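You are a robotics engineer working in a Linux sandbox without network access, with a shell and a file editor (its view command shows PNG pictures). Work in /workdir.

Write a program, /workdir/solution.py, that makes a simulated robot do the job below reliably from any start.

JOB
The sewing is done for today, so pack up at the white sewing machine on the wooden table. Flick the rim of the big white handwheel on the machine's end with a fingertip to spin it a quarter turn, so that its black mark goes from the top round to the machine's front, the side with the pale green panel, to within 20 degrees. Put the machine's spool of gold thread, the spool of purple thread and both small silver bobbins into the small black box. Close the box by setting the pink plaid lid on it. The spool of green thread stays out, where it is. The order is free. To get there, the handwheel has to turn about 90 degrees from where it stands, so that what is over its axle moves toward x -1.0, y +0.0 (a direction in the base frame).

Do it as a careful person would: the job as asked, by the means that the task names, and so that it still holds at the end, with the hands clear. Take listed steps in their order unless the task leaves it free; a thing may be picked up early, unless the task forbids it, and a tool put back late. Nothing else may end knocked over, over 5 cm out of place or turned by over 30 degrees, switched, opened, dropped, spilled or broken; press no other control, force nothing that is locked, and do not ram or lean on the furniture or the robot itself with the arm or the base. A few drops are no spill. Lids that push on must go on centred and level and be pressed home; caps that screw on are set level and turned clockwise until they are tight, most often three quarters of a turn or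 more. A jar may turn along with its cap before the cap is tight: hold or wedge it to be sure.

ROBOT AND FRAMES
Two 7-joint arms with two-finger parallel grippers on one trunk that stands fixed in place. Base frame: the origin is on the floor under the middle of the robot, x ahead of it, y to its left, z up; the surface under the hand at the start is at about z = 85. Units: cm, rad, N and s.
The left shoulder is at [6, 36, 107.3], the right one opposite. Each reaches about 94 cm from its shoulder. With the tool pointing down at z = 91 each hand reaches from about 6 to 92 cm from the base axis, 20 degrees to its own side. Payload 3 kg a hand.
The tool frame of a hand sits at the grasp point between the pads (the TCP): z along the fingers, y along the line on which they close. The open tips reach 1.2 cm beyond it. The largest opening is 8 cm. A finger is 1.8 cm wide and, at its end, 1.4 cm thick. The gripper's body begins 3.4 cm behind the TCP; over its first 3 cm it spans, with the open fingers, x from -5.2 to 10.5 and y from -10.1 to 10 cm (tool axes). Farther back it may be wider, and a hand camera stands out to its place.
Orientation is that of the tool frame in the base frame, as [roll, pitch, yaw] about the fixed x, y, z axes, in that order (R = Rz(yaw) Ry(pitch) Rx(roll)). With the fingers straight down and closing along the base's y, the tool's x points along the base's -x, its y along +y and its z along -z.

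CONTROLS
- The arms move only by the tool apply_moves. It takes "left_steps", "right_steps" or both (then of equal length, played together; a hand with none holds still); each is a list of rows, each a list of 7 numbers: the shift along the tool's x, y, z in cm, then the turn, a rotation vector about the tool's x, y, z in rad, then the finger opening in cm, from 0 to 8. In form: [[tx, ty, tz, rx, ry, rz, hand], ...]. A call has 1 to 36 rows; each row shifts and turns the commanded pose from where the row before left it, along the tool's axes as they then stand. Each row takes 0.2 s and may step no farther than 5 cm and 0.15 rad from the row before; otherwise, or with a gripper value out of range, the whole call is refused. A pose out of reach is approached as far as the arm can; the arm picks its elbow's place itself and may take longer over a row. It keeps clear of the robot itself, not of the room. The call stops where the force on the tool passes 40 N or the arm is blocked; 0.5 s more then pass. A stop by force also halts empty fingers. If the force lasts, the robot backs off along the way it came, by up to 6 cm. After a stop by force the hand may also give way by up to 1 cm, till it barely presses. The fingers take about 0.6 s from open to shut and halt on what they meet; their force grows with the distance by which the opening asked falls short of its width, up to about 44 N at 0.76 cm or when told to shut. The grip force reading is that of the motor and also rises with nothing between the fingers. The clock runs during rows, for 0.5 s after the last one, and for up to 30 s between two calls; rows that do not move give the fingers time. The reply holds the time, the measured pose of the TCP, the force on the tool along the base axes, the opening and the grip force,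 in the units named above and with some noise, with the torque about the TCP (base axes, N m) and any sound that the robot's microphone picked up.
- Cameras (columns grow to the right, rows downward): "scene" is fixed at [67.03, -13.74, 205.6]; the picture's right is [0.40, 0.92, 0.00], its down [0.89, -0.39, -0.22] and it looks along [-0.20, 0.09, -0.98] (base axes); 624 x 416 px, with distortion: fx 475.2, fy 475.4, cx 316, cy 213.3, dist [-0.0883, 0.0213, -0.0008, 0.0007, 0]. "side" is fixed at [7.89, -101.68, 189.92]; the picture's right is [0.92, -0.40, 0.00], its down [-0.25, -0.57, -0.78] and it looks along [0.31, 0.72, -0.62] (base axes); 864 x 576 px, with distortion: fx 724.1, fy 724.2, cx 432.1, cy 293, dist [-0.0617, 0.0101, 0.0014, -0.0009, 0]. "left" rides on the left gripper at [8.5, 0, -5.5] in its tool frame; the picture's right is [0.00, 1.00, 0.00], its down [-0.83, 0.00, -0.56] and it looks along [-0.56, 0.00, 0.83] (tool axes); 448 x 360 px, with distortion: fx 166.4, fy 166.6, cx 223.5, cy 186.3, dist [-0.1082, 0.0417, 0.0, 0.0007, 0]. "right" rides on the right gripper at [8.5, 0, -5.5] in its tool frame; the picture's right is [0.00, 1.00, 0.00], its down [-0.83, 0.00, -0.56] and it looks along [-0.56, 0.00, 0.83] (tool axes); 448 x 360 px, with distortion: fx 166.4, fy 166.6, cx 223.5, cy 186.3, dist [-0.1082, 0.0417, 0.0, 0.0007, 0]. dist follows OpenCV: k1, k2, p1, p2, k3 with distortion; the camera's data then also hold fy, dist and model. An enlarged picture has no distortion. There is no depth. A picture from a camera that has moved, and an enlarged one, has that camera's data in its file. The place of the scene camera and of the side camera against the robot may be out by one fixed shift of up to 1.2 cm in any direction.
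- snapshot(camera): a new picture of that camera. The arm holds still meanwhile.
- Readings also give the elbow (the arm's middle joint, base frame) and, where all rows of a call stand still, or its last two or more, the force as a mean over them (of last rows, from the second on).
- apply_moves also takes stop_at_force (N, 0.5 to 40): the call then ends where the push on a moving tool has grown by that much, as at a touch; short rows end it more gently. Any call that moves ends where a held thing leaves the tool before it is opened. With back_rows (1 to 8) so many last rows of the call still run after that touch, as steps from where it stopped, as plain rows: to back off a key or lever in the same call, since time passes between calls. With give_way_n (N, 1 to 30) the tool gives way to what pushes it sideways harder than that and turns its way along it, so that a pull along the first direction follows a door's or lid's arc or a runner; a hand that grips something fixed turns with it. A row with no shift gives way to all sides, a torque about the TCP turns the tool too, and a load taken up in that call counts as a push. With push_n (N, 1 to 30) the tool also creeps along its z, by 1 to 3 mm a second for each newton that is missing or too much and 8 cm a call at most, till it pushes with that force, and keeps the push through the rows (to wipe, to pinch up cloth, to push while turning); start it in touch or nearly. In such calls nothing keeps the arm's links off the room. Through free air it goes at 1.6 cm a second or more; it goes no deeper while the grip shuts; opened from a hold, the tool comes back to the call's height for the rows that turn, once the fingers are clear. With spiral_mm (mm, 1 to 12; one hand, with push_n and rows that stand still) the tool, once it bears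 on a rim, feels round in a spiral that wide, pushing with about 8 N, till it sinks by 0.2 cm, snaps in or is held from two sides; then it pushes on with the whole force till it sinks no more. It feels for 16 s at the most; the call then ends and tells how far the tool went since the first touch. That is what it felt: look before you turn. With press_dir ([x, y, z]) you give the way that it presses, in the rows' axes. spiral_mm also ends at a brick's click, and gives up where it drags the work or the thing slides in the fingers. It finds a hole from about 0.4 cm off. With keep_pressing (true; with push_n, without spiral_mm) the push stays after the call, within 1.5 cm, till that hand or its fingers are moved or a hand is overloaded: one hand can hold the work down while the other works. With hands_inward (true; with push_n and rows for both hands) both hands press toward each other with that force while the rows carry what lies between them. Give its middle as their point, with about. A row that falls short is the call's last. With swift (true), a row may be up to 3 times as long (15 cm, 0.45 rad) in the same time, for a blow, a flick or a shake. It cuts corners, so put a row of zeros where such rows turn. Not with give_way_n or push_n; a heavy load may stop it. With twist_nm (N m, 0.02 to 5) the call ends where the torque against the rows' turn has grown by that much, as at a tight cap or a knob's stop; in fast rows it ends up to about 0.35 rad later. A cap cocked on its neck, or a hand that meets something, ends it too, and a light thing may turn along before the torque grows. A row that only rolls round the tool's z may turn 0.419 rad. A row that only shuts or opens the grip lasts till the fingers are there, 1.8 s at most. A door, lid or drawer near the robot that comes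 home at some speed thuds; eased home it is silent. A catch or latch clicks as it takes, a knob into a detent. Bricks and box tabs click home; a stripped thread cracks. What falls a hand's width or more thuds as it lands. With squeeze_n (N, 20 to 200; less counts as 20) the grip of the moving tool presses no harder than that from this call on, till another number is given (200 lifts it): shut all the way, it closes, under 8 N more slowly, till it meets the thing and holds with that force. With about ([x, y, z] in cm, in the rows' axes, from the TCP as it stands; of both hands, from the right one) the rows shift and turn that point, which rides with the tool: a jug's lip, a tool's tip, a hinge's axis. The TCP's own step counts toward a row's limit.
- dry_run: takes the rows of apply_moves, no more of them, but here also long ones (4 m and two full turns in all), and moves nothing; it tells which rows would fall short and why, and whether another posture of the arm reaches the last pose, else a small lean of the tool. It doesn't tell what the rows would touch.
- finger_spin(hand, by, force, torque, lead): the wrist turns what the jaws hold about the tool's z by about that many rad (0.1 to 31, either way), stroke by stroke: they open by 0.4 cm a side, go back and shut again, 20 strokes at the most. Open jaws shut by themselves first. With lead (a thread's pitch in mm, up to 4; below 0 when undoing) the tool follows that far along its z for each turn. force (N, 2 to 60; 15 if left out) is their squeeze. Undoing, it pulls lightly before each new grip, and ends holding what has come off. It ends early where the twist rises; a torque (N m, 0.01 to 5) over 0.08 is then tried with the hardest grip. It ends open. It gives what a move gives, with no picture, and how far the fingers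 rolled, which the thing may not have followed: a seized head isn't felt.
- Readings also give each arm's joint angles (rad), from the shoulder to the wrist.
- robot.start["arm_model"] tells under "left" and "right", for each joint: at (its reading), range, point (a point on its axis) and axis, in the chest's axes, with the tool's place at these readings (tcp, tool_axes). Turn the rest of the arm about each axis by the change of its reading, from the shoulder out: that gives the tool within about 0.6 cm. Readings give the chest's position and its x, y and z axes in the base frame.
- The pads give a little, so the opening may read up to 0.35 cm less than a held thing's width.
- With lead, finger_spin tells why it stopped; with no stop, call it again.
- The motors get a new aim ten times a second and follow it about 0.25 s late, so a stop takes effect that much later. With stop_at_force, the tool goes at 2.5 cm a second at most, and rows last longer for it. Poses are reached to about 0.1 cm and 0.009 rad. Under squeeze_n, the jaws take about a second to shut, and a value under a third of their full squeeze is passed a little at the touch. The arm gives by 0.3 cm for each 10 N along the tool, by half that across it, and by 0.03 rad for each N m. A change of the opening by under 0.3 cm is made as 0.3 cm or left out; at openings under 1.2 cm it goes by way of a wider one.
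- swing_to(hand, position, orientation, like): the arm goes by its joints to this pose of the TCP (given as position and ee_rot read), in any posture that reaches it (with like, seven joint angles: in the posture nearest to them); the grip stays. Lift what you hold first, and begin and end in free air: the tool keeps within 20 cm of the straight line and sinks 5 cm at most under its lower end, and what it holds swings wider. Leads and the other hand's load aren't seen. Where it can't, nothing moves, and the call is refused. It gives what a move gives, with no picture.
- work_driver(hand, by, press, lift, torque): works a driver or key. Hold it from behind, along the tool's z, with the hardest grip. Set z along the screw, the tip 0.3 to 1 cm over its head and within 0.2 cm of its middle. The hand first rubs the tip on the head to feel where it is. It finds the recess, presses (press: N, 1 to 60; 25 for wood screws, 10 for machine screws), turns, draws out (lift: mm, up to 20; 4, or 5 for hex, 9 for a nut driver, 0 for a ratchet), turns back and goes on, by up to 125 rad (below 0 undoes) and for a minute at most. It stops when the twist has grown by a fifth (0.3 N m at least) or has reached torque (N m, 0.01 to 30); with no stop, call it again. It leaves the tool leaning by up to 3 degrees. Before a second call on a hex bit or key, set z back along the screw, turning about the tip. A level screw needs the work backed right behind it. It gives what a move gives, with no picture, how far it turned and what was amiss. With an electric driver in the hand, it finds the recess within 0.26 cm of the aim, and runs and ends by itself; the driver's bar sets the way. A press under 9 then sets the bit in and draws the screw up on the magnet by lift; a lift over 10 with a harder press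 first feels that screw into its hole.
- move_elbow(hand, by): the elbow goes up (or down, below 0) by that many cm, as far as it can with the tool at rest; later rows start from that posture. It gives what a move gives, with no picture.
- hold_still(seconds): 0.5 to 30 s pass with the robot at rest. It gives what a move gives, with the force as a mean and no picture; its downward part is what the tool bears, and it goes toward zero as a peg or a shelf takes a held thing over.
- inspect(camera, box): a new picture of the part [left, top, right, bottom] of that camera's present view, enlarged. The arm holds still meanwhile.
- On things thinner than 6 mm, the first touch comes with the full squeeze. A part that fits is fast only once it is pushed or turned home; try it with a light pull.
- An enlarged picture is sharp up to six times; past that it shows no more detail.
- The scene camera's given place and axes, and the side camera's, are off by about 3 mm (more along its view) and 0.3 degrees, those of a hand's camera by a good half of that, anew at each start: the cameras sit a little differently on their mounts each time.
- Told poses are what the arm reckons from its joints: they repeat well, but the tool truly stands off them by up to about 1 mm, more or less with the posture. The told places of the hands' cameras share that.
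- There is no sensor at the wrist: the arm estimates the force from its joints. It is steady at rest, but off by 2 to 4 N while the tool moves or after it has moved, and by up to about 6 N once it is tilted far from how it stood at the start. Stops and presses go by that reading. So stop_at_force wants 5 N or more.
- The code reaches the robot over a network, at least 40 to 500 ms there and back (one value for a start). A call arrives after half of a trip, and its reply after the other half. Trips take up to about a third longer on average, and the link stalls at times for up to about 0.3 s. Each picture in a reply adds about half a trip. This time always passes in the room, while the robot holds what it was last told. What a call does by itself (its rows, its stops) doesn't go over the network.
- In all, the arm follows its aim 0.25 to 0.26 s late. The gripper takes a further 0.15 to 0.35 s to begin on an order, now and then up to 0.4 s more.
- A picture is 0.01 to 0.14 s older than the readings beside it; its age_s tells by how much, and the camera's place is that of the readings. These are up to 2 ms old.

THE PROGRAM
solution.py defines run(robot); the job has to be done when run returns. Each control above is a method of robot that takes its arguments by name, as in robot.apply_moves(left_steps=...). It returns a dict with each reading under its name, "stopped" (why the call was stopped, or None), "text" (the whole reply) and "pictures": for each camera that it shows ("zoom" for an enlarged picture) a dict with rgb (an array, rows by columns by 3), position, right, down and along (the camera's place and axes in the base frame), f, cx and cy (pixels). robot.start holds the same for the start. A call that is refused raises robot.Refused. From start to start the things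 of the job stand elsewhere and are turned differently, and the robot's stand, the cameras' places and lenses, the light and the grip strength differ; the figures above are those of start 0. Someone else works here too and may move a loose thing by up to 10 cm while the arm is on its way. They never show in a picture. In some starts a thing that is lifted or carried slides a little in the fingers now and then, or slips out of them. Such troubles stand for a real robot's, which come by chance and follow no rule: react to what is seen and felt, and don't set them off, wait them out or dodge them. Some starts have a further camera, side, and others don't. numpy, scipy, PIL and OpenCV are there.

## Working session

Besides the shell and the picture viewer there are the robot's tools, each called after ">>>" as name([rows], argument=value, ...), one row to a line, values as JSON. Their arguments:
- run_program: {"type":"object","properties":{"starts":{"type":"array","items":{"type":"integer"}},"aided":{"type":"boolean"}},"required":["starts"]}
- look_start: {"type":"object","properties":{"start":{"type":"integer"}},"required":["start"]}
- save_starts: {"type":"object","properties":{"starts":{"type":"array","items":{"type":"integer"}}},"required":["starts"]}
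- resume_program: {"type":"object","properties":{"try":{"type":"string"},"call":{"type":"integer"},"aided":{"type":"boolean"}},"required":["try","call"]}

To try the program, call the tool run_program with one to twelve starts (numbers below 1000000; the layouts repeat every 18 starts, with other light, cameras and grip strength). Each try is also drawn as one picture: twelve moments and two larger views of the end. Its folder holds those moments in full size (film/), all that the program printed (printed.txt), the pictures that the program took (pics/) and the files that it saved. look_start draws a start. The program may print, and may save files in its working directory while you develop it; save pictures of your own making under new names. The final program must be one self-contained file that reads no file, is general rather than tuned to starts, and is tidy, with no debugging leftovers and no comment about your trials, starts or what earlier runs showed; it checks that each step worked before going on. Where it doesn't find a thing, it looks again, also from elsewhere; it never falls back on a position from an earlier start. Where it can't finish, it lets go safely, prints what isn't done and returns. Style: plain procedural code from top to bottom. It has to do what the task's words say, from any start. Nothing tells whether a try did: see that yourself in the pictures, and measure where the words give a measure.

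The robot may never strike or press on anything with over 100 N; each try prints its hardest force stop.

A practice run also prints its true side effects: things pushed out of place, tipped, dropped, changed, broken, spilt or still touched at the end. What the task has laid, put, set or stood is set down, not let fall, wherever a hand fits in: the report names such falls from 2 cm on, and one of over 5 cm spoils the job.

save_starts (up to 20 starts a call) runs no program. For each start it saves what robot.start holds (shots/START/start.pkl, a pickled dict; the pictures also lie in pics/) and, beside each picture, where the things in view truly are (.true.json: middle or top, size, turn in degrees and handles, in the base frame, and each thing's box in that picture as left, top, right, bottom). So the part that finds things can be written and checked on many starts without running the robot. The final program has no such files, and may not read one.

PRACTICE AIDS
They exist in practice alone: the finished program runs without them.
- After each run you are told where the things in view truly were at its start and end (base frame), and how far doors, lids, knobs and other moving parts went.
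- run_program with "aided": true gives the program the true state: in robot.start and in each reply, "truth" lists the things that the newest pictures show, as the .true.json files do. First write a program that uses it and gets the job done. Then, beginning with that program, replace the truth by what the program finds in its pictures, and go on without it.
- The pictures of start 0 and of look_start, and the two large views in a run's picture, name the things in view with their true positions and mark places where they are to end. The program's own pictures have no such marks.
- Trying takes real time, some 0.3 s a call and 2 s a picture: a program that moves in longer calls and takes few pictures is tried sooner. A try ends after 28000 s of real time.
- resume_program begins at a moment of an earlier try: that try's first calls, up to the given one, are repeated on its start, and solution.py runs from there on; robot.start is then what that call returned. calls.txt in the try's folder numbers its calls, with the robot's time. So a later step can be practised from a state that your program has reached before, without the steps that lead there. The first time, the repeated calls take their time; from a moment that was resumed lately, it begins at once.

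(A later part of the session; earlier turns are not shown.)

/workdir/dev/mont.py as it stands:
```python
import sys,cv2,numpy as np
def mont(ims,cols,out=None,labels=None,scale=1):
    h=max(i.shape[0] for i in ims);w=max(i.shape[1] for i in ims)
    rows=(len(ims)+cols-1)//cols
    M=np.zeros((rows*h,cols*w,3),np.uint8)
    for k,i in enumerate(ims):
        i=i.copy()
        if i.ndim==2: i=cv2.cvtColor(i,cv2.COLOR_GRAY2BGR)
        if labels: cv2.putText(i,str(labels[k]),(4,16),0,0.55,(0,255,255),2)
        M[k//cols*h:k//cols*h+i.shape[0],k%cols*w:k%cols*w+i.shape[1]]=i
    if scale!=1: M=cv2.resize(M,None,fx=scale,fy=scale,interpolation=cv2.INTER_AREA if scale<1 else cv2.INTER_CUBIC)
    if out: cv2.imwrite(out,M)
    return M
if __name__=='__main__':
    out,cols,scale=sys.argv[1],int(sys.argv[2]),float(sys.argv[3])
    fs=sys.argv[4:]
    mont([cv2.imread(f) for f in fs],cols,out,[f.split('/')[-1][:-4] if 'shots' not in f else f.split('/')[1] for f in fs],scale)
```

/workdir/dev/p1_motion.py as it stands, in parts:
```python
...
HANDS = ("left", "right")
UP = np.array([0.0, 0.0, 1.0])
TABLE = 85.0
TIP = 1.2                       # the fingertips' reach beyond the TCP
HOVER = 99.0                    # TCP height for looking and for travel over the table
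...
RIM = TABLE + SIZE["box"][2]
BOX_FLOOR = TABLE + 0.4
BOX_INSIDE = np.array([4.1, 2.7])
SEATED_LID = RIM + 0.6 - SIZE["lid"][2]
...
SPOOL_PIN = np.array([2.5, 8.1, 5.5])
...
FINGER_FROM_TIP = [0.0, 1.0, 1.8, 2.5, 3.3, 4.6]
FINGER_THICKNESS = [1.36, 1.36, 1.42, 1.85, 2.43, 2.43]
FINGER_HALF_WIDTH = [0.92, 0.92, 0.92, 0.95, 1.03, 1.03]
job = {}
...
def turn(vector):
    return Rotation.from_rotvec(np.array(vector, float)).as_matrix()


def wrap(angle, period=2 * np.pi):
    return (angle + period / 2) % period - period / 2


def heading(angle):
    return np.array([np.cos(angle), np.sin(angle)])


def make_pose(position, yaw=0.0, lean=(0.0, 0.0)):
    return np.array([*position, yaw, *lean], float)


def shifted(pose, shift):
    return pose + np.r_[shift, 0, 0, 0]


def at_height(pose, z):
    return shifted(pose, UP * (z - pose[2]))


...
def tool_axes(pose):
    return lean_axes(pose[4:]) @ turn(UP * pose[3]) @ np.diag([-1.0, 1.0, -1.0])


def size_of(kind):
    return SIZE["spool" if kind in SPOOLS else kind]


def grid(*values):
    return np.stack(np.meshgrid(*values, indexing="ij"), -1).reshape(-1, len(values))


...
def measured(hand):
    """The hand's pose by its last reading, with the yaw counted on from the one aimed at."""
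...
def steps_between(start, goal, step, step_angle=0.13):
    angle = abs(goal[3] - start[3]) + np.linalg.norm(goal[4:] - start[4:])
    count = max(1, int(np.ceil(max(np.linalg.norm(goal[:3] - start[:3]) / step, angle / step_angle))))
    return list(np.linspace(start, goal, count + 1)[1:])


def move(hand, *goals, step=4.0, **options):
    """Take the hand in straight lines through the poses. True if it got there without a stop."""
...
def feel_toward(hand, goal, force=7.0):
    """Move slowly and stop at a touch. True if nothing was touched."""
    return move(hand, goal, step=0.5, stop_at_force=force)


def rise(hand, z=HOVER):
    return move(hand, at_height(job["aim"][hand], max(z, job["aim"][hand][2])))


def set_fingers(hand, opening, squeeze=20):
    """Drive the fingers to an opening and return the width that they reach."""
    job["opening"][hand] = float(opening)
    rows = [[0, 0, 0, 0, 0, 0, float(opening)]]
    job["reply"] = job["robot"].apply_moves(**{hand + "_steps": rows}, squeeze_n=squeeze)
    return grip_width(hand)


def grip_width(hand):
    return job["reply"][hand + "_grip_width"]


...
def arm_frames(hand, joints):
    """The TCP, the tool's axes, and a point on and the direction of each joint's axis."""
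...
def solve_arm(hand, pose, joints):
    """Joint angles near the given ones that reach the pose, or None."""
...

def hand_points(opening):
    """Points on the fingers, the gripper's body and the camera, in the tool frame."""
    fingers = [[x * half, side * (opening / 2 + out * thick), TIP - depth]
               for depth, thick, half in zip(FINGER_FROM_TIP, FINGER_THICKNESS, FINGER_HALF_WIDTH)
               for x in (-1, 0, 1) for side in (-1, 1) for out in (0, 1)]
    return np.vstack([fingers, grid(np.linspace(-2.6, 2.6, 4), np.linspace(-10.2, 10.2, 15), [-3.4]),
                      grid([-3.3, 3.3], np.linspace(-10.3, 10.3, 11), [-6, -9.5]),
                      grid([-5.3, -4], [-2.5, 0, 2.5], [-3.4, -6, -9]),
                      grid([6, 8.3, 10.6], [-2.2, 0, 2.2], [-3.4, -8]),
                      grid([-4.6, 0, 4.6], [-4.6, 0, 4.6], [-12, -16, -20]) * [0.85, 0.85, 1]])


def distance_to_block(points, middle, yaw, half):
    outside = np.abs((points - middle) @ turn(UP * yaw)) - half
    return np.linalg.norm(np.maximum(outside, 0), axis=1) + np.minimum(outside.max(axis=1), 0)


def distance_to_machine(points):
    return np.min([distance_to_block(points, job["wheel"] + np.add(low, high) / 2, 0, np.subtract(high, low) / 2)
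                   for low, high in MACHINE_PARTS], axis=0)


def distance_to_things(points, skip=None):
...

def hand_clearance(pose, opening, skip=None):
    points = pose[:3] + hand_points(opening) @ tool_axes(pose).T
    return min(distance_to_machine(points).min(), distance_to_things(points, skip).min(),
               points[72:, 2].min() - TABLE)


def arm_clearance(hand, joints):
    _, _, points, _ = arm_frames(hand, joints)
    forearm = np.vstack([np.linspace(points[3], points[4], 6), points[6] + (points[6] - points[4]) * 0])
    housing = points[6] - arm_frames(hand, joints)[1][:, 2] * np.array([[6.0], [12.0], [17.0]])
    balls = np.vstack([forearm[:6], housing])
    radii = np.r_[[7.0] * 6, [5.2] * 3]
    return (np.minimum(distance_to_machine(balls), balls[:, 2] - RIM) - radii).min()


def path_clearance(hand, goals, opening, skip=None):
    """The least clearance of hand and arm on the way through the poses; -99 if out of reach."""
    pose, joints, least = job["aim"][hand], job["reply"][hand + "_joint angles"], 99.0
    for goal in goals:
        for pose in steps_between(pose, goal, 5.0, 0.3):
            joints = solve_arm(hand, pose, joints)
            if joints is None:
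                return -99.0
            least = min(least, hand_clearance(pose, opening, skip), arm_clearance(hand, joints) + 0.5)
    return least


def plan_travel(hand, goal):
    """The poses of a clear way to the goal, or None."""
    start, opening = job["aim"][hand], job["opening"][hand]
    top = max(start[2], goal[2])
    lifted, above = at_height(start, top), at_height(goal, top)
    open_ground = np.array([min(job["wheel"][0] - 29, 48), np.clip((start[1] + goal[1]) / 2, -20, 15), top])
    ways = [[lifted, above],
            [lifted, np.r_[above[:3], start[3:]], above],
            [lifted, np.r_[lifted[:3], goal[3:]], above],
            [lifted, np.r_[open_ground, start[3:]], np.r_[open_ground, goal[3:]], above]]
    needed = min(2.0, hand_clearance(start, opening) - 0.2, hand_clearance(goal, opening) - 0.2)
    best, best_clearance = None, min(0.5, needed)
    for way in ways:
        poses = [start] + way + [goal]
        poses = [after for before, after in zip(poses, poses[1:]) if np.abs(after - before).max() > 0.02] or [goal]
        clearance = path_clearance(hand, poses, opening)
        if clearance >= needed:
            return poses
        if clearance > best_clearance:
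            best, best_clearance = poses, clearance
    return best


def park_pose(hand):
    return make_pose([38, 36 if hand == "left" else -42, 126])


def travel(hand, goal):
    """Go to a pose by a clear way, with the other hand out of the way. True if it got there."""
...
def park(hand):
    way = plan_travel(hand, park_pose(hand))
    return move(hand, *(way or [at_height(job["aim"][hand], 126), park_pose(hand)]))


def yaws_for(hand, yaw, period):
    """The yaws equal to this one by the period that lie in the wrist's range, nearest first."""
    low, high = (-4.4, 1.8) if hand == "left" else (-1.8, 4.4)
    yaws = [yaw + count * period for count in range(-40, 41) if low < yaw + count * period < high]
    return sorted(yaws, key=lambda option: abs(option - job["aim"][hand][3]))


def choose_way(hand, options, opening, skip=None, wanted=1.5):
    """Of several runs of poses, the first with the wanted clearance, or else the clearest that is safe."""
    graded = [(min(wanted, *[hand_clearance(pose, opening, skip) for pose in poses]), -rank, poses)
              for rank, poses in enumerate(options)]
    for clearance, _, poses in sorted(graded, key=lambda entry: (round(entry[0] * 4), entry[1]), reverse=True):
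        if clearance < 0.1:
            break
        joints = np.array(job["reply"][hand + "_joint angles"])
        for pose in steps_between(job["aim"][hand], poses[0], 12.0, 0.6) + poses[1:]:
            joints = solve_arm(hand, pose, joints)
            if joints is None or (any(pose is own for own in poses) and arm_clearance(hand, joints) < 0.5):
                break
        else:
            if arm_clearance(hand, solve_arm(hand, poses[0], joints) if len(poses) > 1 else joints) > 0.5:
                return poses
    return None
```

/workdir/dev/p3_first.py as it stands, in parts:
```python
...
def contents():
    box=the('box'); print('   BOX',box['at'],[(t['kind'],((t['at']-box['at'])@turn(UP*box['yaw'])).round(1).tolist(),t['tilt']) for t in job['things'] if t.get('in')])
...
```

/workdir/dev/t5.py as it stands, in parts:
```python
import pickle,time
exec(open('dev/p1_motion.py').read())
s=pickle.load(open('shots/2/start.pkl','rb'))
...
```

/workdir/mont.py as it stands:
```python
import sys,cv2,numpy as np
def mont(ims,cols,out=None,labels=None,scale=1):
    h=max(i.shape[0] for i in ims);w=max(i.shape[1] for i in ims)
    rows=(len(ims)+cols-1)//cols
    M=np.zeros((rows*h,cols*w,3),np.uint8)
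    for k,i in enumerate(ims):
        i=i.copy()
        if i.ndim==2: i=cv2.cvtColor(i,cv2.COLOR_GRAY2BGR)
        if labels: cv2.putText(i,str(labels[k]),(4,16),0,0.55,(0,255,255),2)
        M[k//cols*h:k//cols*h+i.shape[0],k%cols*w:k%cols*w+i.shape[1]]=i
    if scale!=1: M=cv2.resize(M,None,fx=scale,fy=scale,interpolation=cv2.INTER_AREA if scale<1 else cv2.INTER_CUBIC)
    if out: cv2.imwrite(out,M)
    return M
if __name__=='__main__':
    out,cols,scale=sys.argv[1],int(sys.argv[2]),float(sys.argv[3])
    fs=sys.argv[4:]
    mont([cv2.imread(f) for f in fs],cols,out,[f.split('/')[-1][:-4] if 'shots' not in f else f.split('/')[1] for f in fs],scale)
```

```bash
cd /workdir && ls runs/012_start7/pics/*.png; python3 mont.py v/a.png 2 1 $(ls runs/012_start7/pics/*.png | grep -v /000_)
```

```text
runs/012_start7/pics/000_left.png
runs/012_start7/pics/000_right.png
runs/012_start7/pics/000_scene.png
runs/012_start7/pics/000_side.png
runs/012_start7/pics/004_right.png
runs/012_start7/pics/034_zoom.png
```

View /workdir/v/a.png

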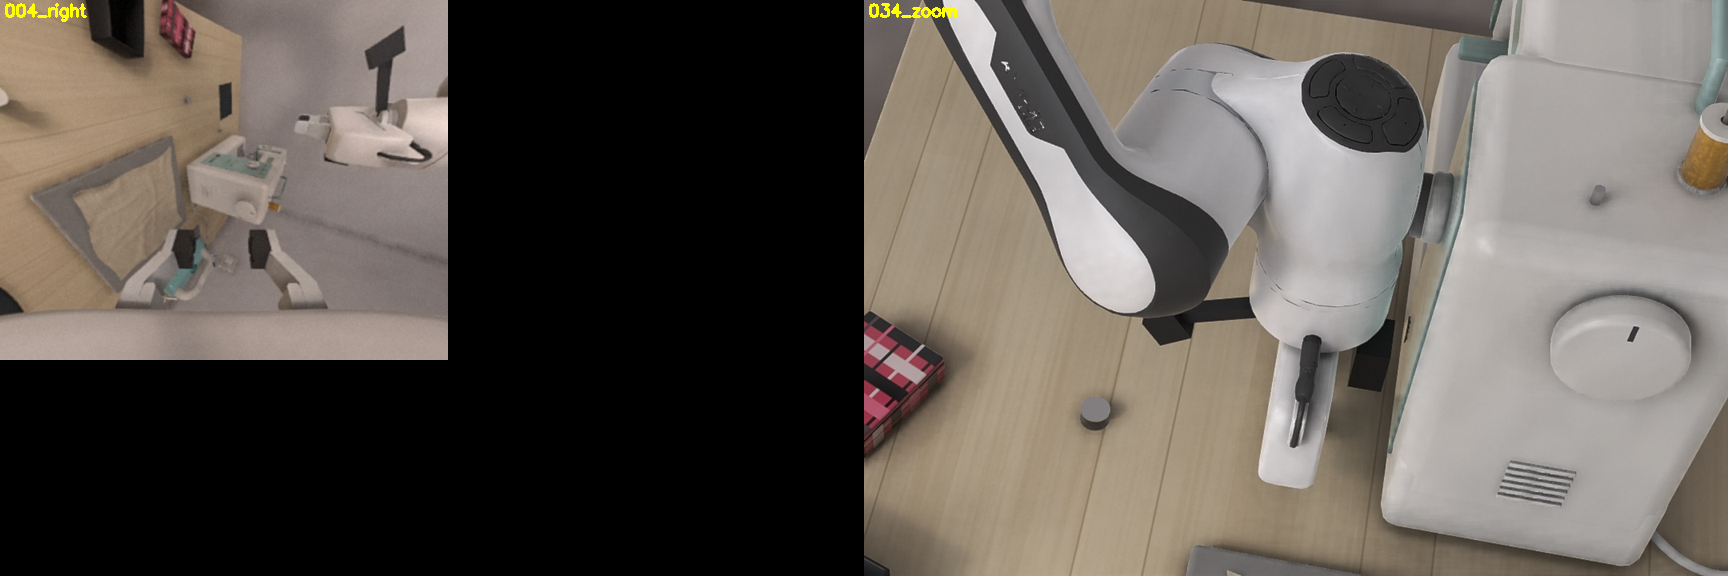

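```bash
cd /workdir && python3 - <<'EOF'
s=open('dev/p1_motion.py').read()
i=s.index('def hand_points'); j=s.index('def distance_to_block')
s=s[:i]+'''def finger_points(opening):
    """Points on the two fingers, in the tool frame."""
    return np.array([[x * half, side * (opening / 2 + out * thick), TIP - depth]
                     for depth, thick, half in zip(FINGER_FROM_TIP, FINGER_THICKNESS, FINGER_HALF_WIDTH)
                     for x in (-1, 0, 1) for side in (-1, 1) for out in (0, 1)])


def body_points():
    """Points on the gripper's body, its two cameras and the wrist, in the tool frame."""
    return np.vstack([grid(np.linspace(-2.6, 2.6, 4), np.linspace(-10.2, 10.2, 15), [-3.4]),
                      grid([-3.3, 3.3], np.linspace(-10.3, 10.3, 11), [-6, -9.5]),
                      grid([-5.2, -4], np.linspace(-4.6, 4.6, 7), [-3.4, -6, -9]),
                      grid([7, 8.8, 10.5], [-2.2, 0, 2.2], [-4.0]), grid([11.4], [-2.2, 0, 2.2], [-6.2, -8.5]),
                      grid([-3.9, 0, 3.9], [-3.9, 0, 3.9], [-12, -16, -20])])


'''+s[j:]
i=s.index('def hand_clearance'); j=s.index('def plan_travel')
s=s[:i]+'''def hand_clearance(pose, opening, skip=None):
    body = pose[:3] + body_points() @ tool_axes(pose).T
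    points = np.vstack([body, pose[:3] + finger_points(opening) @ tool_axes(pose).T])
    return min(distance_to_machine(points).min(), distance_to_things(points, skip).min(), body[:, 2].min() - TABLE)


def arm_clearance(hand, poses):
    """The least distance of wrist and forearm from the machine at these poses; -99 if one is out of reach."""
    joints, yaw, least = np.array(job["reply"][hand + "_joint angles"]), job["aim"][hand][3], 99.0
    for pose in poses:
        joints[6] += pose[3] - yaw
        joints, yaw = solve_arm(hand, pose, joints), pose[3]
        if joints is None:
            return -99.0
        _, axes, points, _ = arm_frames(hand, joints)
        forearm, wrist = np.linspace(points[3], points[4], 6), points[6] - np.outer([6, 12, 17], axes[:, 2])
        least = min(least, distance_to_machine(forearm).min() - 6.5, distance_to_machine(wrist).min() - 4.7)
    return least


def path_clearance(hand, goals, opening):
    poses = [job["aim"][hand]]
    for goal in goals:
        poses += steps_between(poses[-1], goal, 5.0, 0.3)
    return min(arm_clearance(hand, poses[1:]), *[hand_clearance(pose, opening) for pose in poses[1:]])


'''+s[j:]
s=s.replace('return make_pose([38, 36 if hand == "left" else -42, 126])','return make_pose([38, 36 if hand == "left" else -40, 142])')
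s=s.replace('[at_height(job["aim"][hand], 126), park_pose(hand)]','[at_height(job["aim"][hand], 135), park_pose(hand)]')
i=s.index('def choose_way')
s=s[:i]+'''def choose_way(hand, options, opening, skip=None, wanted=1.2):
    """Of several runs of poses, the first with the wanted clearance, or else the clearest that is safe."""
    best, best_clearance = None, 0.15
    for poses in options:
        clearance = min(hand_clearance(pose, opening, skip) for pose in poses)
        if clearance > best_clearance:
            clearance = min(clearance, arm_clearance(hand, poses))
        if clearance >= wanted:
            return poses
        if clearance > best_clearance:
            best, best_clearance = poses, clearance + 0.1
    return best


def hands_for(*places):
    """The hands, with the one first that reaches these places most easily."""
    def strain(hand):
        shoulder = job["chest"] + job["arm_model"][hand]["point"][0]
        return max(abs(np.linalg.norm((place - shoulder)[:2]) - 53) for place in places)
    return sorted(HANDS, key=strain)
'''
open('dev/p1_motion.py','w').write(s)
EOF
cat > dev/p3_job.py <<'EOF'


# ---------------------------------------------------------------- taking and setting down

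def things_of(kind):
    return [thing for thing in job["things"] if thing["kind"] == kind]


def forget(thing):
    job["things"] = [other for other in job["things"] if other is not thing]


def wide_opening(kind):
    return {"lid": 8.0, "bobbin": 3.4}.get(kind, 4.0)


def grip_pose(thing, yaw, lean):
    """The pose in which the fingers hold a thing; the tips lean away from the camera by lean."""
    forward = heading(yaw) * np.sign(lean)
    lowest = 0.2 + TIP * np.cos(lean) + FINGER_HALF_WIDTH[0] * abs(np.sin(lean))
    if thing["kind"] == "bobbin":
        offset = np.r_[-1.1 * abs(lean) * forward, lowest]
    elif thing["kind"] == "lid":
        offset = UP * 2.3
    else:
        offset = UP * (4.1 - 0.9 * abs(lean))
    return make_pose(thing["at"] + offset, yaw, lean * heading(yaw))


def grip_ways(hand, thing, leans):
    """Runs of three poses to look at a thing from, to stand ready and to grip it."""
    on_pin = thing["at"][2] > TABLE + 20
    yaws = yaws_for(hand, thing["yaw"], np.pi) if thing["kind"] == "lid" else yaws_for(hand, 0, np.pi / 12)
    for lean in leans:
        for yaw in yaws:
            grip = grip_pose(thing, yaw, lean)
            back = UP if on_pin else -tool_axes(grip)[:, 2]
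            yield [shifted(grip, back * (9 if on_pin else (HOVER - grip[2]) / back[2])), shifted(grip, back * 4), grip]


def holds(hand, kind):
    if kind == "lid":
        return lid_in_hand(hand) is not None
    return abs(grip_width(hand) - size_of(kind)[0] + 0.1) < 0.35


def let_go(hand, kind):
    set_fingers(hand, wide_opening(kind))


def take(hand, thing, leans):
    """Look at a thing from close by, grip it and lift it. Returns the way that the hand took, or None."""
    kind, opening = thing["kind"], wide_opening(thing["kind"])
    job["opening"][hand] = opening
    for _ in range(4):
        way = choose_way(hand, grip_ways(hand, thing, leans), opening, thing)
        if way is None:
            return None
        miss = way[0] - job["aim"][hand]
        if job["looked"] is thing and np.linalg.norm(miss[:3]) < 1.5 and np.linalg.norm(miss[3:]) < 0.3:
            break
        if not (travel(hand, way[0]) and look_again(hand, thing)):
            return None
    else:
        return None
    job["looked"] = None
    if move(hand, way[0], way[1]) and feel_toward(hand, way[2]):
        set_fingers(hand, LID_GRIP if kind == "lid" else 0.0)
        trace("gripped yaw %.1f lean %.2f" % (way[2][3], np.hypot(*way[2][4:])), hand, thing)
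        if kind == "lid" or holds(hand, kind):
            forget(thing)
            move(hand, way[1], step=2.0)
            move(hand, way[0])
            trace("lifted", hand, thing)
            if holds(hand, kind):
                return way
    trace("take failed", hand, thing)
    let_go(hand, kind)
    move(hand, way[0])
    return None


def set_aside(hand, thing, grip, near):
    """Stand the held thing on a free part of the table, keeping the lean with which it was gripped."""
    kind, offset = thing["kind"], grip[:3] - thing["at"]
    spots = np.c_[grid(np.arange(-42, -21, 3), np.arange(-30, 26, 3)) + job["wheel"][:2]]
    spots = np.c_[spots, np.full(len(spots), TABLE)]
    spots = spots[(distance_to_things(spots + UP) > size_of(kind)[0] / 2 + 4.5) & (spots[:, 0] > 36)]
    spots = spots[np.argsort(np.linalg.norm(spots[:, :2] - near, axis=1))]
    ends = [np.r_[spot + offset, grip[3:]] for spot in spots]
    way = choose_way(hand, ([shifted(end, UP * 9), shifted(end, UP * 2.5), end] for end in ends), wide_opening(kind))
    if way is None or not travel(hand, way[0]) or not holds(hand, kind):
        return False
    move(hand, way[1])
    feel_toward(hand, way[2])
    trace("set aside", hand, thing)
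    let_go(hand, kind)
    job["things"].append(dict(thing, at=way[2][:3] - offset))
    return move(hand, way[0])


def put_down(hand, kind):
    """Stand whatever the hand still holds on the table and open the fingers."""
    if holds(hand, kind):
        pose = job["aim"][hand]
        thing = {"kind": kind, "at": np.r_[pose[:2], TABLE], "yaw": pose[3]}
        rise(hand)
        if set_aside(hand, thing, grip_pose(thing, pose[3], pose[4:] @ heading(pose[3])), pose[:2]):
            return
    let_go(hand, kind)
    rise(hand)


def fetch(kind):
    """Get a thing of this kind into an upright hand that also reaches the box. Returns the hand, or None."""
    for _ in range(5):
        if not things_of(kind) or not things_of("box"):
            search()
        if not things_of(kind) or not things_of("box"):
            continue
        box = things_of("box")[0]
        thing = min(things_of(kind), key=lambda other: other["at"][0])
        hands, opening = hands_for(thing["at"], box["at"]), wide_opening(kind)
        direct = [hand for hand in hands if box_view(hand, box, kind) is not None
                  and choose_way(hand, grip_ways(hand, thing, [0]), opening, thing) is not None]
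        if direct:
            if take(direct[0], thing, [0]):
                return direct[0]
            continue
        for hand in hands_for(thing["at"]):
            if choose_way(hand, grip_ways(hand, thing, LEANS), opening, thing) is not None:
                way = take(hand, thing, LEANS)
                if way and not set_aside(hand, thing, way[2], (box["at"][:2] + thing["at"][:2]) / 2 * [1, 0.5]):
                    put_down(hand, kind)
                break
        else:
            print("no way to reach", kind, thing["at"])
            forget(thing)
    return None


# ---------------------------------------------------------------- filling the box

def box_view(hand, box, kind):
    """The pose from which the hand looks into the box, turned as it has to be to put this kind there."""
    ways = []
    for yaw in yaws_for(hand, box["yaw"] + (0 if kind in ("lid", "blade") else np.pi / 2), np.pi):
        low = make_pose(box["at"] + UP * 2.0, yaw)
        ways.append([shifted(at_height(low, 103), np.r_[heading(yaw) * 7, 0]), at_height(low, 95), low])
    way = choose_way(hand, ways, 2.0, box)
    return way and way[0]


def look_into_box(hand, kind):
    """Go to the box and see where it stands and what is in it. Returns the box, or None."""
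    for _ in range(4):
        if not things_of("box"):
            search([hand])
            continue
        box = things_of("box")[0]
        view = box_view(hand, box, kind)
        if view is None or not travel(hand, view):
            return None
        expected = box["at"].copy()
        if look_again(hand, box) and np.linalg.norm(box["at"] - expected) < 1.5:
            return box
    return None


def contents_along(box, yaw):
    """The box's contents as rows of place along and across the box, radius and top."""
    rows = [[*((item["at"] - box["at"]) @ turn(UP * yaw))[:2], size_of(item["kind"])[0] / 2,
             BOX_FLOOR + size_of(item["kind"])[2]] for item in box["contents"]]
    return np.reshape(rows, (-1, 4))


def spot_margins(spots, kind, contents):
    """How much room a thing and the fingers round it have at spots of place, twist and height in the box."""
    radius, place = size_of(kind)[0] / 2, spots[:, :2]
    margin = (BOX_INSIDE - radius - np.abs(place)).min(axis=1)
    tips = spots[:, 3] - TIP
    along, across = heading(spots[:, 2]).T, heading(spots[:, 2] + np.pi / 2).T
    inner = radius + 0.15
    for level, item in [(RIM, None)] + [(item[3], item) for item in contents]:
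        thick = np.interp(level - tips, FINGER_FROM_TIP, FINGER_THICKNESS)
        half = np.interp(level - tips, FINGER_FROM_TIP, FINGER_HALF_WIDTH)
        if item is None:
            reach = np.abs(place) + np.abs(along) * (inner + thick)[:, None] + np.abs(across) * half[:, None]
            room = (BOX_INSIDE - reach).min(axis=1)
        else:
            apart = item[:2] - place
            margin = np.minimum(margin, np.linalg.norm(apart, axis=1) - item[2] - radius)
            room = np.hypot(np.maximum(np.abs((apart * along).sum(axis=1)) - inner - thick, 0),
                            np.maximum(np.abs((apart * across).sum(axis=1)) - half, 0)) - item[2]
        margin = np.where(tips > level + 0.15, margin, np.minimum(margin, room))
    return margin


def plan_spot(kind, contents):
    """Where to lower a thing into the box, and where to slide it to there; the bobbins' end lies ahead."""
    hang = grip_pose({"kind": kind, "at": np.zeros(3)}, 0, 0)[2]
    lowest = max(BOX_FLOOR + 0.1 + hang, RIM + 0.25 - 3.4)
    spots = grid(np.arange(-2.8, 2.81, 0.1), np.arange(-1.6, 1.61, 0.1), [-0.15, 0, 0.15],
                 lowest + np.array([0, 0.8, 1.5]))
    margin = spot_margins(spots, kind, contents)
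    cost = 0.12 * (spots[:, 3] - lowest) + 0.2 * np.abs(spots[:, 2])
    if kind == "bobbin":
        cost += 0.1 * np.abs(np.abs(spots[:, 1]) - 1.2) + 0.03 * np.abs(spots[:, 0] - 0.1)
    elif (contents[:, 2] > 1.2).sum() == 0:
        tucked = np.argmax(np.where(spots[:, 3] == lowest, np.minimum(margin, 0.05) * 10, -99)
                           + 0.5 * spots[:, 0] + np.abs(spots[:, 1]) - 5 * np.abs(spots[:, 2]))
        best = np.argmax(np.minimum(margin, 0.5) - 5 * cost - 0.1 * np.linalg.norm(spots - spots[tucked], axis=1))
        return spots[best], spots[tucked]
    best = np.argmax(np.minimum(margin, 0.35) - cost)
    print("   spot", kind, spots[best].round(2), "margin", margin[best].round(2))
    return spots[best], spots[best]


def stow(hand, kind):
    """Set the held thing down in the box. True if the box then holds one thing more."""
    box = look_into_box(hand, kind)
    if box is None or not holds(hand, kind):
        return False
    trace("at box", hand, {"kind": kind})
    count, yaw = len(box["contents"]), box["yaw"]
    if contents_along(box, yaw)[:, 0] @ (contents_along(box, yaw)[:, 2] < 1.2) < 0:
        yaw += np.pi
    hand_yaw = job["aim"][hand][3] + wrap(yaw + np.pi / 2 - job["aim"][hand][3], np.pi)
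    lowered, tucked = [make_pose(at_height(np.r_[box["at"] + turn(UP * yaw) @ [*spot[:2], 0], 0, 0, 0], spot[3])[:3],
                                 hand_yaw + spot[2]) for spot in plan_spot(kind, contents_along(box, yaw))]
    above = shifted(lowered, UP * (RIM + 1.5 - BOX_FLOOR))
    if not move(hand, at_height(above, HOVER), above) or not holds(hand, kind):
        return False
    if not feel_toward(hand, lowered) and job["aim"][hand][2] > lowered[2] + 1.5:
        trace("blocked", hand, {"kind": kind})
        return False
    trace("down", hand, {"kind": kind})
    move(hand, at_height(tucked, job["aim"][hand][2]), step=0.5)
    set_fingers(hand, size_of(kind)[0] + 0.3)
    rise(hand, 96)
    box = look_into_box(hand, kind)
    return box is not None and len(box["contents"]) > count


def push_bobbins_to_end():
    """Make room for the spools: the shut fingers push the bobbins to one end of the box."""
    for _ in range(2):
        hand = hands_for(things_of("box")[0]["at"])[0]
        job["opening"][hand] = 0.0
        box = look_into_box(hand, "blade")
        if box is None or not box["contents"] or (contents_along(box, 0)[:, 2] > 1.2).any():
            return
        yaw = box["yaw"] + np.pi * (contents_along(box, box["yaw"])[:, 0].mean() < 0)
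        last = contents_along(box, yaw)[:, 0].min()
        if last > 2.6 or last < -0.8:
            return
        hand_yaw = job["aim"][hand][3] + wrap(yaw - job["aim"][hand][3], np.pi)
        start, end, back = [make_pose(box["at"] + np.r_[heading(yaw) * along, 2.05], hand_yaw)
                            for along in (max(last - 2.4, -2.85), 1.08, 0.7)]
        if move(hand, at_height(start, HOVER), at_height(start, RIM + 2)) and feel_toward(hand, start):
            feel_toward(hand, end)
            move(hand, back)
        rise(hand, 96)


def packed(kind):
    """How many bobbins or spools the box held at the last look."""
    return sum(item["kind"] == kind for item in job["contents"])


def pack(kind):
    """Put the thing or things of this kind into the box. True if they are in it."""
    shape = "bobbin" if kind == "bobbin" else "spool"
    wanted = 2 if kind == "bobbin" else packed("spool") + 1
    for _ in range(6):
        if packed(shape) >= wanted:
            break
        hand = fetch(kind)
        if hand is not None and not stow(hand, kind):
            put_down(hand, kind)
            look_into_box(hand, kind)
        elif hand is None:
            hand = hands_for(things_of("box")[0]["at"])[0] if things_of("box") else None
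            if hand is None or look_into_box(hand, kind) is None:
                break
    return packed(shape) >= wanted


# ---------------------------------------------------------------- closing the box

def lid_pose(box, yaw, held, offset, height, tilt):
    """The hand's pose that puts the lid's lower edge at this height, offset and tilted toward one corner."""
    frame = turn(UP * yaw)
    pose = make_pose([0, 0, 0], yaw - held["yaw"], (frame @ [-0.07 * tilt, -0.10 * tilt, 0])[:2])
    pose[:3] = box["at"] + frame @ [offset, offset, height - TABLE] - tool_axes(pose) @ held["at"]
    return pose


def set_lid(hand):
    """Hook the held lid over one corner of the box, then level and lower it."""
    box = look_into_box(hand, "lid")
    held = lid_in_hand(hand)
    if box is None or held is None:
        return False
    yaw = job["aim"][hand][3] + wrap(box["yaw"] - job["aim"][hand][3], np.pi)
    above = lid_pose(box, yaw, held, 0.45, RIM + 1.4, 1)
    if not move(hand, at_height(above, HOVER), above):
        return False
    trace("over", hand, {"kind": "lid"})
    feel_toward(hand, lid_pose(box, yaw, held, 0.45, RIM + 0.1, 1))
    trace("hook", hand, {"kind": "lid"})
    move(hand, lid_pose(box, yaw, held, -0.3, RIM + 0.1, 1), step=0.3)
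    trace("pull", hand, {"kind": "lid"})
    move(hand, lid_pose(box, yaw, held, -0.3, RIM - 0.6, 0), step=0.25)
    trace("level", hand, {"kind": "lid"})
    feel_toward(hand, lid_pose(box, yaw, held, -0.3, SEATED_LID, 0))
    trace("seat", hand, {"kind": "lid"})
    let_go(hand, "lid")
    rise(hand)
    return True


def close_box():
    for _ in range(3):
        hand = fetch("lid")
        if hand is None:
            continue
        if not set_lid(hand):
            put_down(hand, "lid")
            continue
        return lid_is_on(hand)
    return False
EOF
cat > dev/p2_truth.py <<'EOF'


# ---------------------------------------------------------------- dev perception
import pickle
LOG=[]
LID_GRIP=6.6
LEANS=[0,0.2,-0.2,0.3,-0.35,0.42,-0.55,-0.7]
NAMES={'black pin box':'box','plaid box lid':'lid','bobbin':'bobbin','gold topstitching thread':'gold','thread spool':'purple'}
def look(hand, point, half, tag=''):
    pose, lens = measured(hand), job["lens"][hand]
    axes = tool_axes(pose)
    cam = dict(lens, position=pose[:3] + axes @ lens["mount"], **{n: axes @ lens["in_tool"][n] for n in ("right", "down", "along")})
    if half is None:
        r=job['robot'].snapshot(camera=hand); pic=r['pictures'][hand]
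    else:
        d=np.array(point)-cam['position']; z=d@cam['along']; x,y=d@cam['right']/z,d@cam['down']/z
        k=1+lens['dist'][0]*(x*x+y*y)+lens['dist'][1]*(x*x+y*y)**2
        u,v=lens['cx']+lens['f']*x*k,lens['cy']+lens['f']*y*k
        H,W=lens['shape']; hh=np.clip(lens['f']*half/z,H/12,H/2-1); hw=hh*W/H
        u=np.clip(u,hw,W-hw);v=np.clip(v,hh,H-hh)
        r=job['robot'].inspect(camera=hand,box=[int(u-hw),int(v-hh),int(u+hw),int(v+hh)]); pic=r['pictures']['zoom']
    LOG.append(dict(tag=tag,hand=hand,pic=pic,pose=pose,width=grip_width(hand),truth=r.get('truth'),point=point))
    return convert(r.get('truth'))
def convert(T):
    out=[]
    for t in T or []:
        if t['name'] in NAMES:
            k=NAMES[t['name']]; at=np.array([*t['centre'][:2],t['foot_top_z'][0]])
            if k=='purple' and np.linalg.norm(at[:2]-job['purple0'])>0.3 and (job.get('green0') is None or np.linalg.norm(at[:2]-job['green0'])<0.3) and job['reply']['time']<25: k='green'; job['green0']=at[:2]
            elif k=='purple' and job.get('green0') is not None and np.linalg.norm(at[:2]-job['green0'])<0.3: k='green'
            out.append(dict(kind=k,at=at,yaw=np.radians(t['yaw']),tilt=t['tilt'],centre=np.array(t['centre'])))
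    return out
def inside(box,t): return t['kind'] not in('box','lid') and (np.abs(((t['at']-box['at'])@turn(UP*box['yaw']))[:2])<[4.4,3]).all() and t['at'][2]<90
def look_again(hand,th):
    size=size_of(th['kind'])
    T=look(hand,th['at']+UP*size[2]*0.7,size[0]*0.5+2.5,'again '+th['kind'])
    box=things_of('box')[0] if things_of('box') else None
    c=[t for t in T if t['kind']==th['kind'] and not (box and inside(box,t))]
    if not c or min(np.linalg.norm(t['at']-th['at']) for t in c)>0.5:
        T=look(hand,th['at'],14,'again wide '+th['kind']); c=[t for t in T if t['kind']==th['kind'] and not (box and inside(box,t))]
    if not c: print('   GONE',th['kind'],th['at']); forget(th); return False
    t=min(c,key=lambda t:np.linalg.norm(t['at']-th['at']))
    if np.linalg.norm(t['at']-th['at'])>0.5 or t['tilt']>5: print('   MOVED',th['kind'],th['at'],t['at'],'tilt',t['tilt'],'yaw',np.degrees(th['yaw']).round(),np.degrees(t['yaw']).round(),'t',job['reply']['time'])
    th.update(at=t['at'],yaw=t['yaw']); job['looked']=th
    if th['kind']=='box':
        job['contents']=th['contents']=[dict(t,kind='bobbin' if t['kind']=='bobbin' else 'spool') for t in T if inside(th,t)]
        d=[(t['kind'],((t['at']-th['at'])@turn(UP*th['yaw'])).round(1).tolist(),t['tilt']) for t in th['contents']]
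        if d!=job.get('d'): print('   BOX',th['at'],d); job['d']=d
    return True
def search(hands=HANDS):
    print('   SEARCH t',job['reply']['time']); found=[]; W=job['wheel']
    if len(hands)==2:
        for h in hands: park(h)
    for h in hands:
        move(h,*plan_travel(h,make_pose([38,18 if h=='left' else -18,138])))
        for x in (-39,-19):
            for y in ((8,32) if h=='left' else (-42,-14)): found+=look(h,np.array([W[0]+x,W[1]+y,85]),16,'survey')
    found+=convert(job['robot'].snapshot(camera=h)['truth'])
    things=[]
    box=[t for t in found if t['kind']=='box']
    for t in found:
        if not any(np.linalg.norm(t['at']-o['at'])<0.2 for o in things) and not(box and inside(box[0],t)) and t['at'][2]<120: things.append(t)
    job['things']=things+[t for t in job['things'] if t['at'][2]>110 and not any(o['kind']=='gold' for o in things)]
    print('   found',[(t['kind'],t['at'].round(1).tolist(),t['tilt']) for t in job['things']])
def trace(tag,hand,th):
    p=measured(hand); c=[t for t in convert(job['reply'].get('truth')) if t['kind']==th['kind']]
    if not c: print('  ',tag,th['kind'],'not seen'); return
    t=min(c,key=lambda t:np.linalg.norm(t['centre']-p[:3]))
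    extra=''
    if th['kind']=='lid':
        b=[t for t in convert(job['reply'].get('truth')) if t['kind']=='box']
        if b and np.linalg.norm((t['centre']-b[0]['at'])[:2])<3: extra='on box %s boxtilt %s dyaw %.0f'%(((t['centre']-b[0]['at'])@turn(UP*p[3])).round(2),b[0]['tilt'],np.degrees(wrap(t['yaw']-b[0]['yaw'],np.pi)))
    print('  ',tag,hand[0],th['kind'],'rel',(tool_axes(p).T@(t['centre']-p[:3])).round(1),'tilt',t['tilt'],'w',grip_width(hand),'z',p[2].round(1),'t',job['reply']['time'],job['reply']['stopped'] or '',extra)
    if tag in('at box','lifted') and th['kind']!='lid': look(hand,p[:3]+tool_axes(p)[:,2]*1.5,3.5,'held '+th['kind'])
def lid_in_hand(hand):
    p=measured(hand); c=[t for t in look(hand,p[:3],7,'held lid') if t['kind']=='lid']
    if not c or np.linalg.norm(c[0]['centre']-p[:3])>4: return None
    e=job['err']
    return dict(at=tool_axes(p).T@(c[0]['centre']-UP*1.2-p[:3])+[e[0],e[1],0],yaw=wrap(c[0]['yaw']-p[3],np.pi)+e[2])
def lid_is_on(hand):
    box=things_of('box')[0]; T=look(hand,box['at']+UP*4,7.5,'closed')
    l=[t for t in T if t['kind']=='lid'][0]; print('LID',l['centre']-box['at'],l['tilt'],'err',job['err'].round(2)); return abs(l['centre'][2]-89.6)<0.15
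EOF
cat > dev/p4_devrun.py <<'EOF'


def run(robot):
    try: work(robot)
    finally: pickle.dump(dict(log=LOG,lens=job['lens'],wheel=job['wheel'],start={k:v for k,v in robot.start.items() if k!='pictures'}),open('log.pkl','wb'))
def work(robot):
    s=robot.start
    job.update(robot=robot,reply=s,arm_model=s['arm_model'],chest=np.array(s['chest position']),things=[],aim={h:np.zeros(6) for h in HANDS},opening={h:8.0 for h in HANDS},lens={},looked=None,contents=[])
    for h in HANDS:
        job['aim'][h]=p=measured(h); c=s['pictures'][h]; A=tool_axes(p)
        job['lens'][h]=dict({k:c[k] for k in('f','fy','cx','cy','dist')},shape=c['rgb'].shape[:2],mount=A.T@(c['position']-p[:3]),in_tool={n:A.T@c[n] for n in('right','down','along')})
    job['wheel']=W=np.array([t for t in s['truth'] if t['name']=='handwheel'][0]['centre'])
    job['purple0']=np.array([t for t in s['truth'] if t['name']=='thread spool'][0]['centre'][:2])
    job['err']=np.random.default_rng(int(abs(s['left_position'][0])*100)).uniform(-1,1,3)*[0.25,0.25,0.02]
    job['things']=[t for t in convert(s['truth']) if t['kind']=='gold']
    move('right',park_pose('right')); move('left',make_pose([42,12,138],0,[0.45,0])); look('left',None,None,'machine wide'); look('left',W+SPOOL_PIN+[-3,2,0],24,'machine')
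    search()
    for h in ('left','right'):
        box=things_of('box')[0]
        for y in (0,1.5,3.0) if h=='right' else (0,-1.5,-3):
            if travel(h,make_pose([*box['at'][:2],101],y)): look(h,box['at']+UP*3,7.5,'calib')
    job['opening'][h]=8.0
    travel(h,make_pose(W+[-2,-12,4.7],0,[0,np.pi/2]))
    look(h,None,None,'wheel wide'); look(h,W,6,'wheel')
    d=job['err'][0]*0.8+0.15
    C=make_pose(W+[-4.45+d,-0.9,4.68],0,[0,np.pi/2]); a,b=shifted(C,[1.15,0,4.5]),shifted(C,[1.15,0,-4.5])
    move(h,shifted(a,[0,-4,0]),a); move(h,C,b,step=4.7); print('FLICK depth %.2f'%d,[t['now'] for t in job['reply']['truth'] if t['name']=='handwheel'],job['reply']['stopped'])
    move(h,shifted(b,[0,-5,0]),make_pose(W+[-2,-12,4.7],0,[0,np.pi/2])); look(h,W,6,'wheel')
    done={'bobbin':pack('bobbin')}
    push_bobbins_to_end()
    for k in('gold','purple'): done[k]=pack(k)
    done['lid']=close_box()
    for h in HANDS: park(h)
    print('DONE',done)
EOF
cat dev/p1_motion.py dev/p2_truth.py dev/p3_job.py dev/p4_devrun.py > solution.py; python3 -c "import solution"
```

```text
(no output)
```

>>> run_program(starts=[2,10], aided=true)

```text
start 2: the program ran to its end; ended at 399 s after 318 calls; force stops 0; side effects: pin box lid was dropped, not set down; picture: runs/013_start2/film.png
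truly, at the start (base frame, cm): handwheel middle [79.0, 1.9, 109.0], turned to -0.0 degrees (shut 0.0, open 360.0); bobbin middle [65.1, 6.5, 85.6], turned -62.0 degrees; black pin box middle [32.8, -3.1, 87.6], turned 178.0 degrees; bobbin middle [37.7, 24.6, 85.6], turned -3.0 degrees; gold topstitching thread middle [81.5, 10.0, 116.6], turned -90.0 degrees; thread spool middle [31.1, -16.7, 87.1], turned 19.0 degrees; plaid box lid middle [38.5, 7.5, 86.2], turned -81.0 degrees; stitch dial middle [68.5, 11.7, 107.2], turned to -40.0 degrees (shut -40.0, open 40.0)
truly, at the end (base frame, cm): 
truly, parts that move: handwheel turns from 0 (shut) to 360 (open) degrees: -0 at the start, -0 to 112.2 on the way, 112.2 at the end; stitch dial turns from -40 (shut) to 40 (open) degrees: -40 at the start, -40 to -40 on the way, -40 at the end; presser foot lever turns from 0 (shut) to 45 (open) degrees: 0 at the start, 0 to 0 on the way, 0 at the end; iron heat dial turns from 0 (shut) to 270 (open) degrees: 0 at the start, 0 to 0 on the way, 0 at the end; sewing machine power key slides from 0 (shut) to 2 (open) mm: -0 at the start, -0 to -0 on the way, -0 at the end
 -0.   0.8] tilt 0 w 1.93 z 99.0 t 125.3  
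   at box l bobbin rel [ 0.  -0.1  0.8] tilt 0 w 1.93 z 102.9 t 129.0  
   spot bobbin [ 0.1   1.2   0.   87.05] margin 0.4
   down l bobbin rel [ 0.  -0.   0.8] tilt 0 w 1.93 z 87.1 t 134.0  
   BOX [32.8 -3.1 85. ] [('bobbin', [0.1, 1.1, 0.4], 0), ('bobbin', [0.0, -1.2, 0.4], 0)]
   BOX [32.8 -3.1 85. ] [('bobbin', [3.0, 1.1, 0.4], 0), ('bobbin', [2.9, -1.2, 0.4], 0)]
   gripped yaw -3.1 lean 0.55 l gold rel [-0.8 -0.   1.3] tilt 0 w 2.56 z 118.1 t 192.1  
   lifted l gold rel [-0.8  0.   1.3] tilt 0 w 2.56 z 127.0 t 194.2  
   set aside l gold rel [-0.8 -0.   1.3] tilt 0 w 2.56 z 88.6 t 201.0  
   gripped yaw -3.1 lean 0.00 l gold rel [-0.1 -0.   2. ] tilt 1 w 2.56 z 89.1 t 210.5  
   lifted l gold rel [-0.1  0.   2. ] tilt 1 w 2.56 z 99.0 t 212.9  
   at box l gold rel [-0. -0.  2.] tilt 1 w 2.56 z 103.0 t 216.5  
   down l gold rel [-0.1  0.   2. ] tilt 1 w 2.56 z 89.6 t 221.4  
   BOX [32.8 -3.1 85. ] [('bobbin', [3.0, 1.1, 0.4], 0), ('bobbin', [2.9, -1.2, 0.4], 0), ('spool', [0.7, 1.4, 0.4], 0)]
   gripped yaw -1.6 lean 0.00 l purple rel [-0.1 -0.   2. ] tilt 0 w 2.47 z 89.1 t 234.1  
   lifted l purple rel [-0. -0.  2.] tilt 0 w 2.47 z 99.0 t 236.3  
   at box l purple rel [-0.  0.  2.] tilt 0 w 2.47 z 102.9 t 237.9  
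   spot purple [-0.9 -1.1  0.  89.6] margin 0.3
   down l purple rel [-0.1  0.1  2. ] tilt 0 w 2.47 z 89.6 t 243.0  
   BOX [33. -3. 85.] [('bobbin', [2.9, 1.2, 0.4], 0), ('bobbin', [3.1, -1.1, 0.4], 0), ('spool', [0.6, 1.4, 0.4], 0), ('spool', [-0.9, -0.9, 0.4], 0)]
   gripped yaw -1.4 lean 0.00 l lid rel [-3.2  9.4  1. ] tilt 0 w 6.61 z 87.2 t 255.2  
   lifted l lid rel [-3.2  9.2 12.8] tilt 0 w 6.61 z 98.9 t 257.4  
   take failed l lid rel [-3.2  9.2 12.8] tilt 0 w 6.61 z 98.9 t 257.4  
   SEARCH t 259.3
   found [('box', [33.0, -3.0, 85.0], 0), ('lid', [48.2, 5.8, 85.0], 0)]
   gripped yaw -1.5 lean 0.00 l lid rel [-0.  -0.   1.1] tilt 0 w 6.61 z 87.3 t 283.9 stopped in row 1 (left hand): the held thing left the tool; the commanded pose is now the measured one 
   lifted l lid rel [-0.  -0.   1.1] tilt 0 w 6.7 z 98.9 t 286.4  
   SEARCH t 294.9
   found []
   SEARCH t 305.6
   found []
   SEARCH t 315.5
   found []
   SEARCH t 325.4
   found []
   SEARCH t 334.8
   found []
   SEARCH t 344.6
   found []
   SEARCH t 354.3
   found []
   SEARCH t 363.7
   found []
   SEARCH t 374.2
   found []
   SEARCH t 384.4
   found []
DONE {'bobbin': True, 'gold': True, 'purple': True, 'lid': False}

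start 10: the program ran to its end; ended at 264 s after 160 calls; force stops 0; side effects: none; picture: runs/013_start10/film.png
truly, at the start (base frame, cm): handwheel middle [74.0, 6.9, 109.0], turned to -0.0 degrees (shut 0.0, open 360.0); bobbin middle [61.0, 19.0, 85.6], turned -158.0 degrees; black pin box middle [42.0, -4.6, 87.6], turned 167.0 degrees; bobbin middle [56.9, 30.8, 85.6], turned 137.0 degrees; gold topstitching thread middle [76.5, 15.0, 116.6], turned -90.0 degrees; thread spool middle [28.6, -25.0, 87.1], turned -98.0 degrees; plaid box lid middle [40.0, 21.1, 86.2], turned 172.0 degrees; stitch dial middle [63.5, 16.7, 107.2], turned to -40.0 degrees (shut -40.0, open 40.0)
truly, at the end (base frame, cm): handwheel middle [74.0, 6.9, 109.0], turned to 64.9 degrees (shut 0.0, open 360.0); bobbin middle [39.0, -5.3, 86.0], turned 122.0 degrees; black pin box middle [42.2, -4.7, 87.6], turned 167.0 degrees; bobbin middle [39.6, -2.8, 86.0], turned 14.0 degrees; gold topstitching thread middle [41.9, -3.3, 87.5], turned -148.0 degrees; thread spool middle [42.8, -6.1, 87.5], turned -95.0 degrees; plaid box lid middle [40.0, 21.1, 86.2], turned 172.0 degrees
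truly, parts that move: handwheel turns from 0 (shut) to 360 (open) degrees: -0 at the start, -0 to 64.9 on the way, 64.9 at the end; stitch dial turns from -40 (shut) to 40 (open) degrees: -40 at the start, -40 to -40 on the way, -40 at the end; presser foot lever turns from 0 (shut) to 45 (open) degrees: 0 at the start, 0 to 0 on the way, 0 at the end; iron heat dial turns from 0 (shut) to 270 (open) degrees: 0 at the start, 0 to 0 on the way, 0 at the end; feed dog slides from 0 (shut) to 5 (open) mm: 2.3 at the start, 2.3 to 2.3 on the way, 2.3 at the end; presser foot slides from 0 (shut) to 10 (open) mm: 0 at the start, 0 to 0 on the way, 0 at the end; sewing machine power key slides from 0 (shut) to 2 (open) mm: -0 at the start, -0 to -0 on the way, -0 at the end
05] margin 0.42
   down l bobbin rel [-0.  -0.   0.8] tilt 0 w 1.92 z 87.1 t 87.8  
   BOX [42.  -4.6 85. ] [('bobbin', [0.3, -1.2, 0.4], 0)]
   gripped yaw 0.0 lean 0.42 l bobbin rel [ 7.2 -2.2 -2. ] tilt 0 w 0.0 z 86.7 t 108.6  
   take failed l bobbin rel [ 7.2 -2.2 -2. ] tilt 0 w 0.0 z 86.7 t 108.6  
   MOVED bobbin [61. 19. 85.] [53.2 16.8 85. ] tilt 0 yaw -158.0 -140.0 t 116.0
   gripped yaw 0.0 lean 0.00 l bobbin rel [0.  0.  0.8] tilt 0 w 1.92 z 86.4 t 123.0  
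   lifted l bobbin rel [0.  0.1 0.8] tilt 0 w 1.92 z 99.0 t 125.3  
   set aside l bobbin rel [0.  0.1 0.8] tilt 0 w 1.92 z 86.4 t 129.8  
   gripped yaw 0.0 lean 0.00 l bobbin rel [0.  0.1 0.7] tilt 0 w 1.95 z 86.3 t 138.4  
   lifted l bobbin rel [-0.   0.1  0.7] tilt 0 w 1.95 z 99.0 t 140.7  
   at box l bobbin rel [-0.  -0.   0.7] tilt 0 w 1.95 z 103.0 t 144.8  
   spot bobbin [ 0.1   1.2   0.   87.05] margin 0.38
   down l bobbin rel [-0.  -0.   0.7] tilt 0 w 1.95 z 87.1 t 149.6  
   BOX [42.  -4.6 85. ] [('bobbin', [0.0, 1.2, 0.4], 0), ('bobbin', [0.3, -1.2, 0.4], 0)]
   BOX [42.  -4.6 85. ] [('bobbin', [3.0, 1.3, 0.4], 0), ('bobbin', [3.1, -1.2, 0.4], 0)]
   gripped yaw -0.8 lean 0.30 l gold rel [0.6 0.  1.6] tilt 0 w 2.49 z 118.3 t 188.0  
   lifted l gold rel [0.6 0.  1.6] tilt 0 w 2.49 z 127.4 t 190.0  
   set aside l gold rel [0.8 0.  1.9] tilt 1 w 2.49 z 89.1 t 196.9 stopped in row 6 (left hand): the force on the tool changed by as much as was asked; the commanded pose now lies on the row's line, as far along as the tool got 
   gripped yaw -0.8 lean 0.00 l gold rel [0. 0. 2.] tilt 0 w 2.49 z 89.1 t 206.2  
   lifted l gold rel [0.  0.1 2. ] tilt 0 w 2.49 z 99.0 t 208.6  
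   at box l gold rel [-0. -0.  2.] tilt 0 w 2.49 z 103.0 t 211.2  
   down l gold rel [ 0.  -0.1  1.9] tilt 0 w 2.49 z 89.5 t 216.0  
   BOX [42.  -4.6 85. ] [('bobbin', [3.0, 1.3, 0.4], 0), ('bobbin', [3.1, -1.2, 0.4], 0), ('spool', [0.7, -1.3, 0.4], 0)]
   gripped yaw -1.8 lean 0.00 l purple rel [-0.  -0.   2.1] tilt 0 w 2.49 z 89.2 t 229.2  
   lifted l purple rel [-0.   0.1  2.1] tilt 0 w 2.49 z 99.0 t 231.2  
   at box l purple rel [0.  0.  2.1] tilt 0 w 2.49 z 103.0 t 233.4  
   spot purple [-1.   1.2  0.  89.6] margin 0.2
   down l purple rel [ 0.  -0.   2.1] tilt 0 w 2.49 z 89.7 t 238.0  
   BOX [42.2 -4.7 85. ] [('bobbin', [3.0, 1.3, 0.4], 0), ('bobbin', [3.0, -1.3, 0.4], 0), ('spool', [0.6, -1.3, 0.4], 0), ('spool', [-0.9, 1.2, 0.4], 0)]
DONE {'bobbin': True, 'gold': True, 'purple': True, 'lid': False}
```

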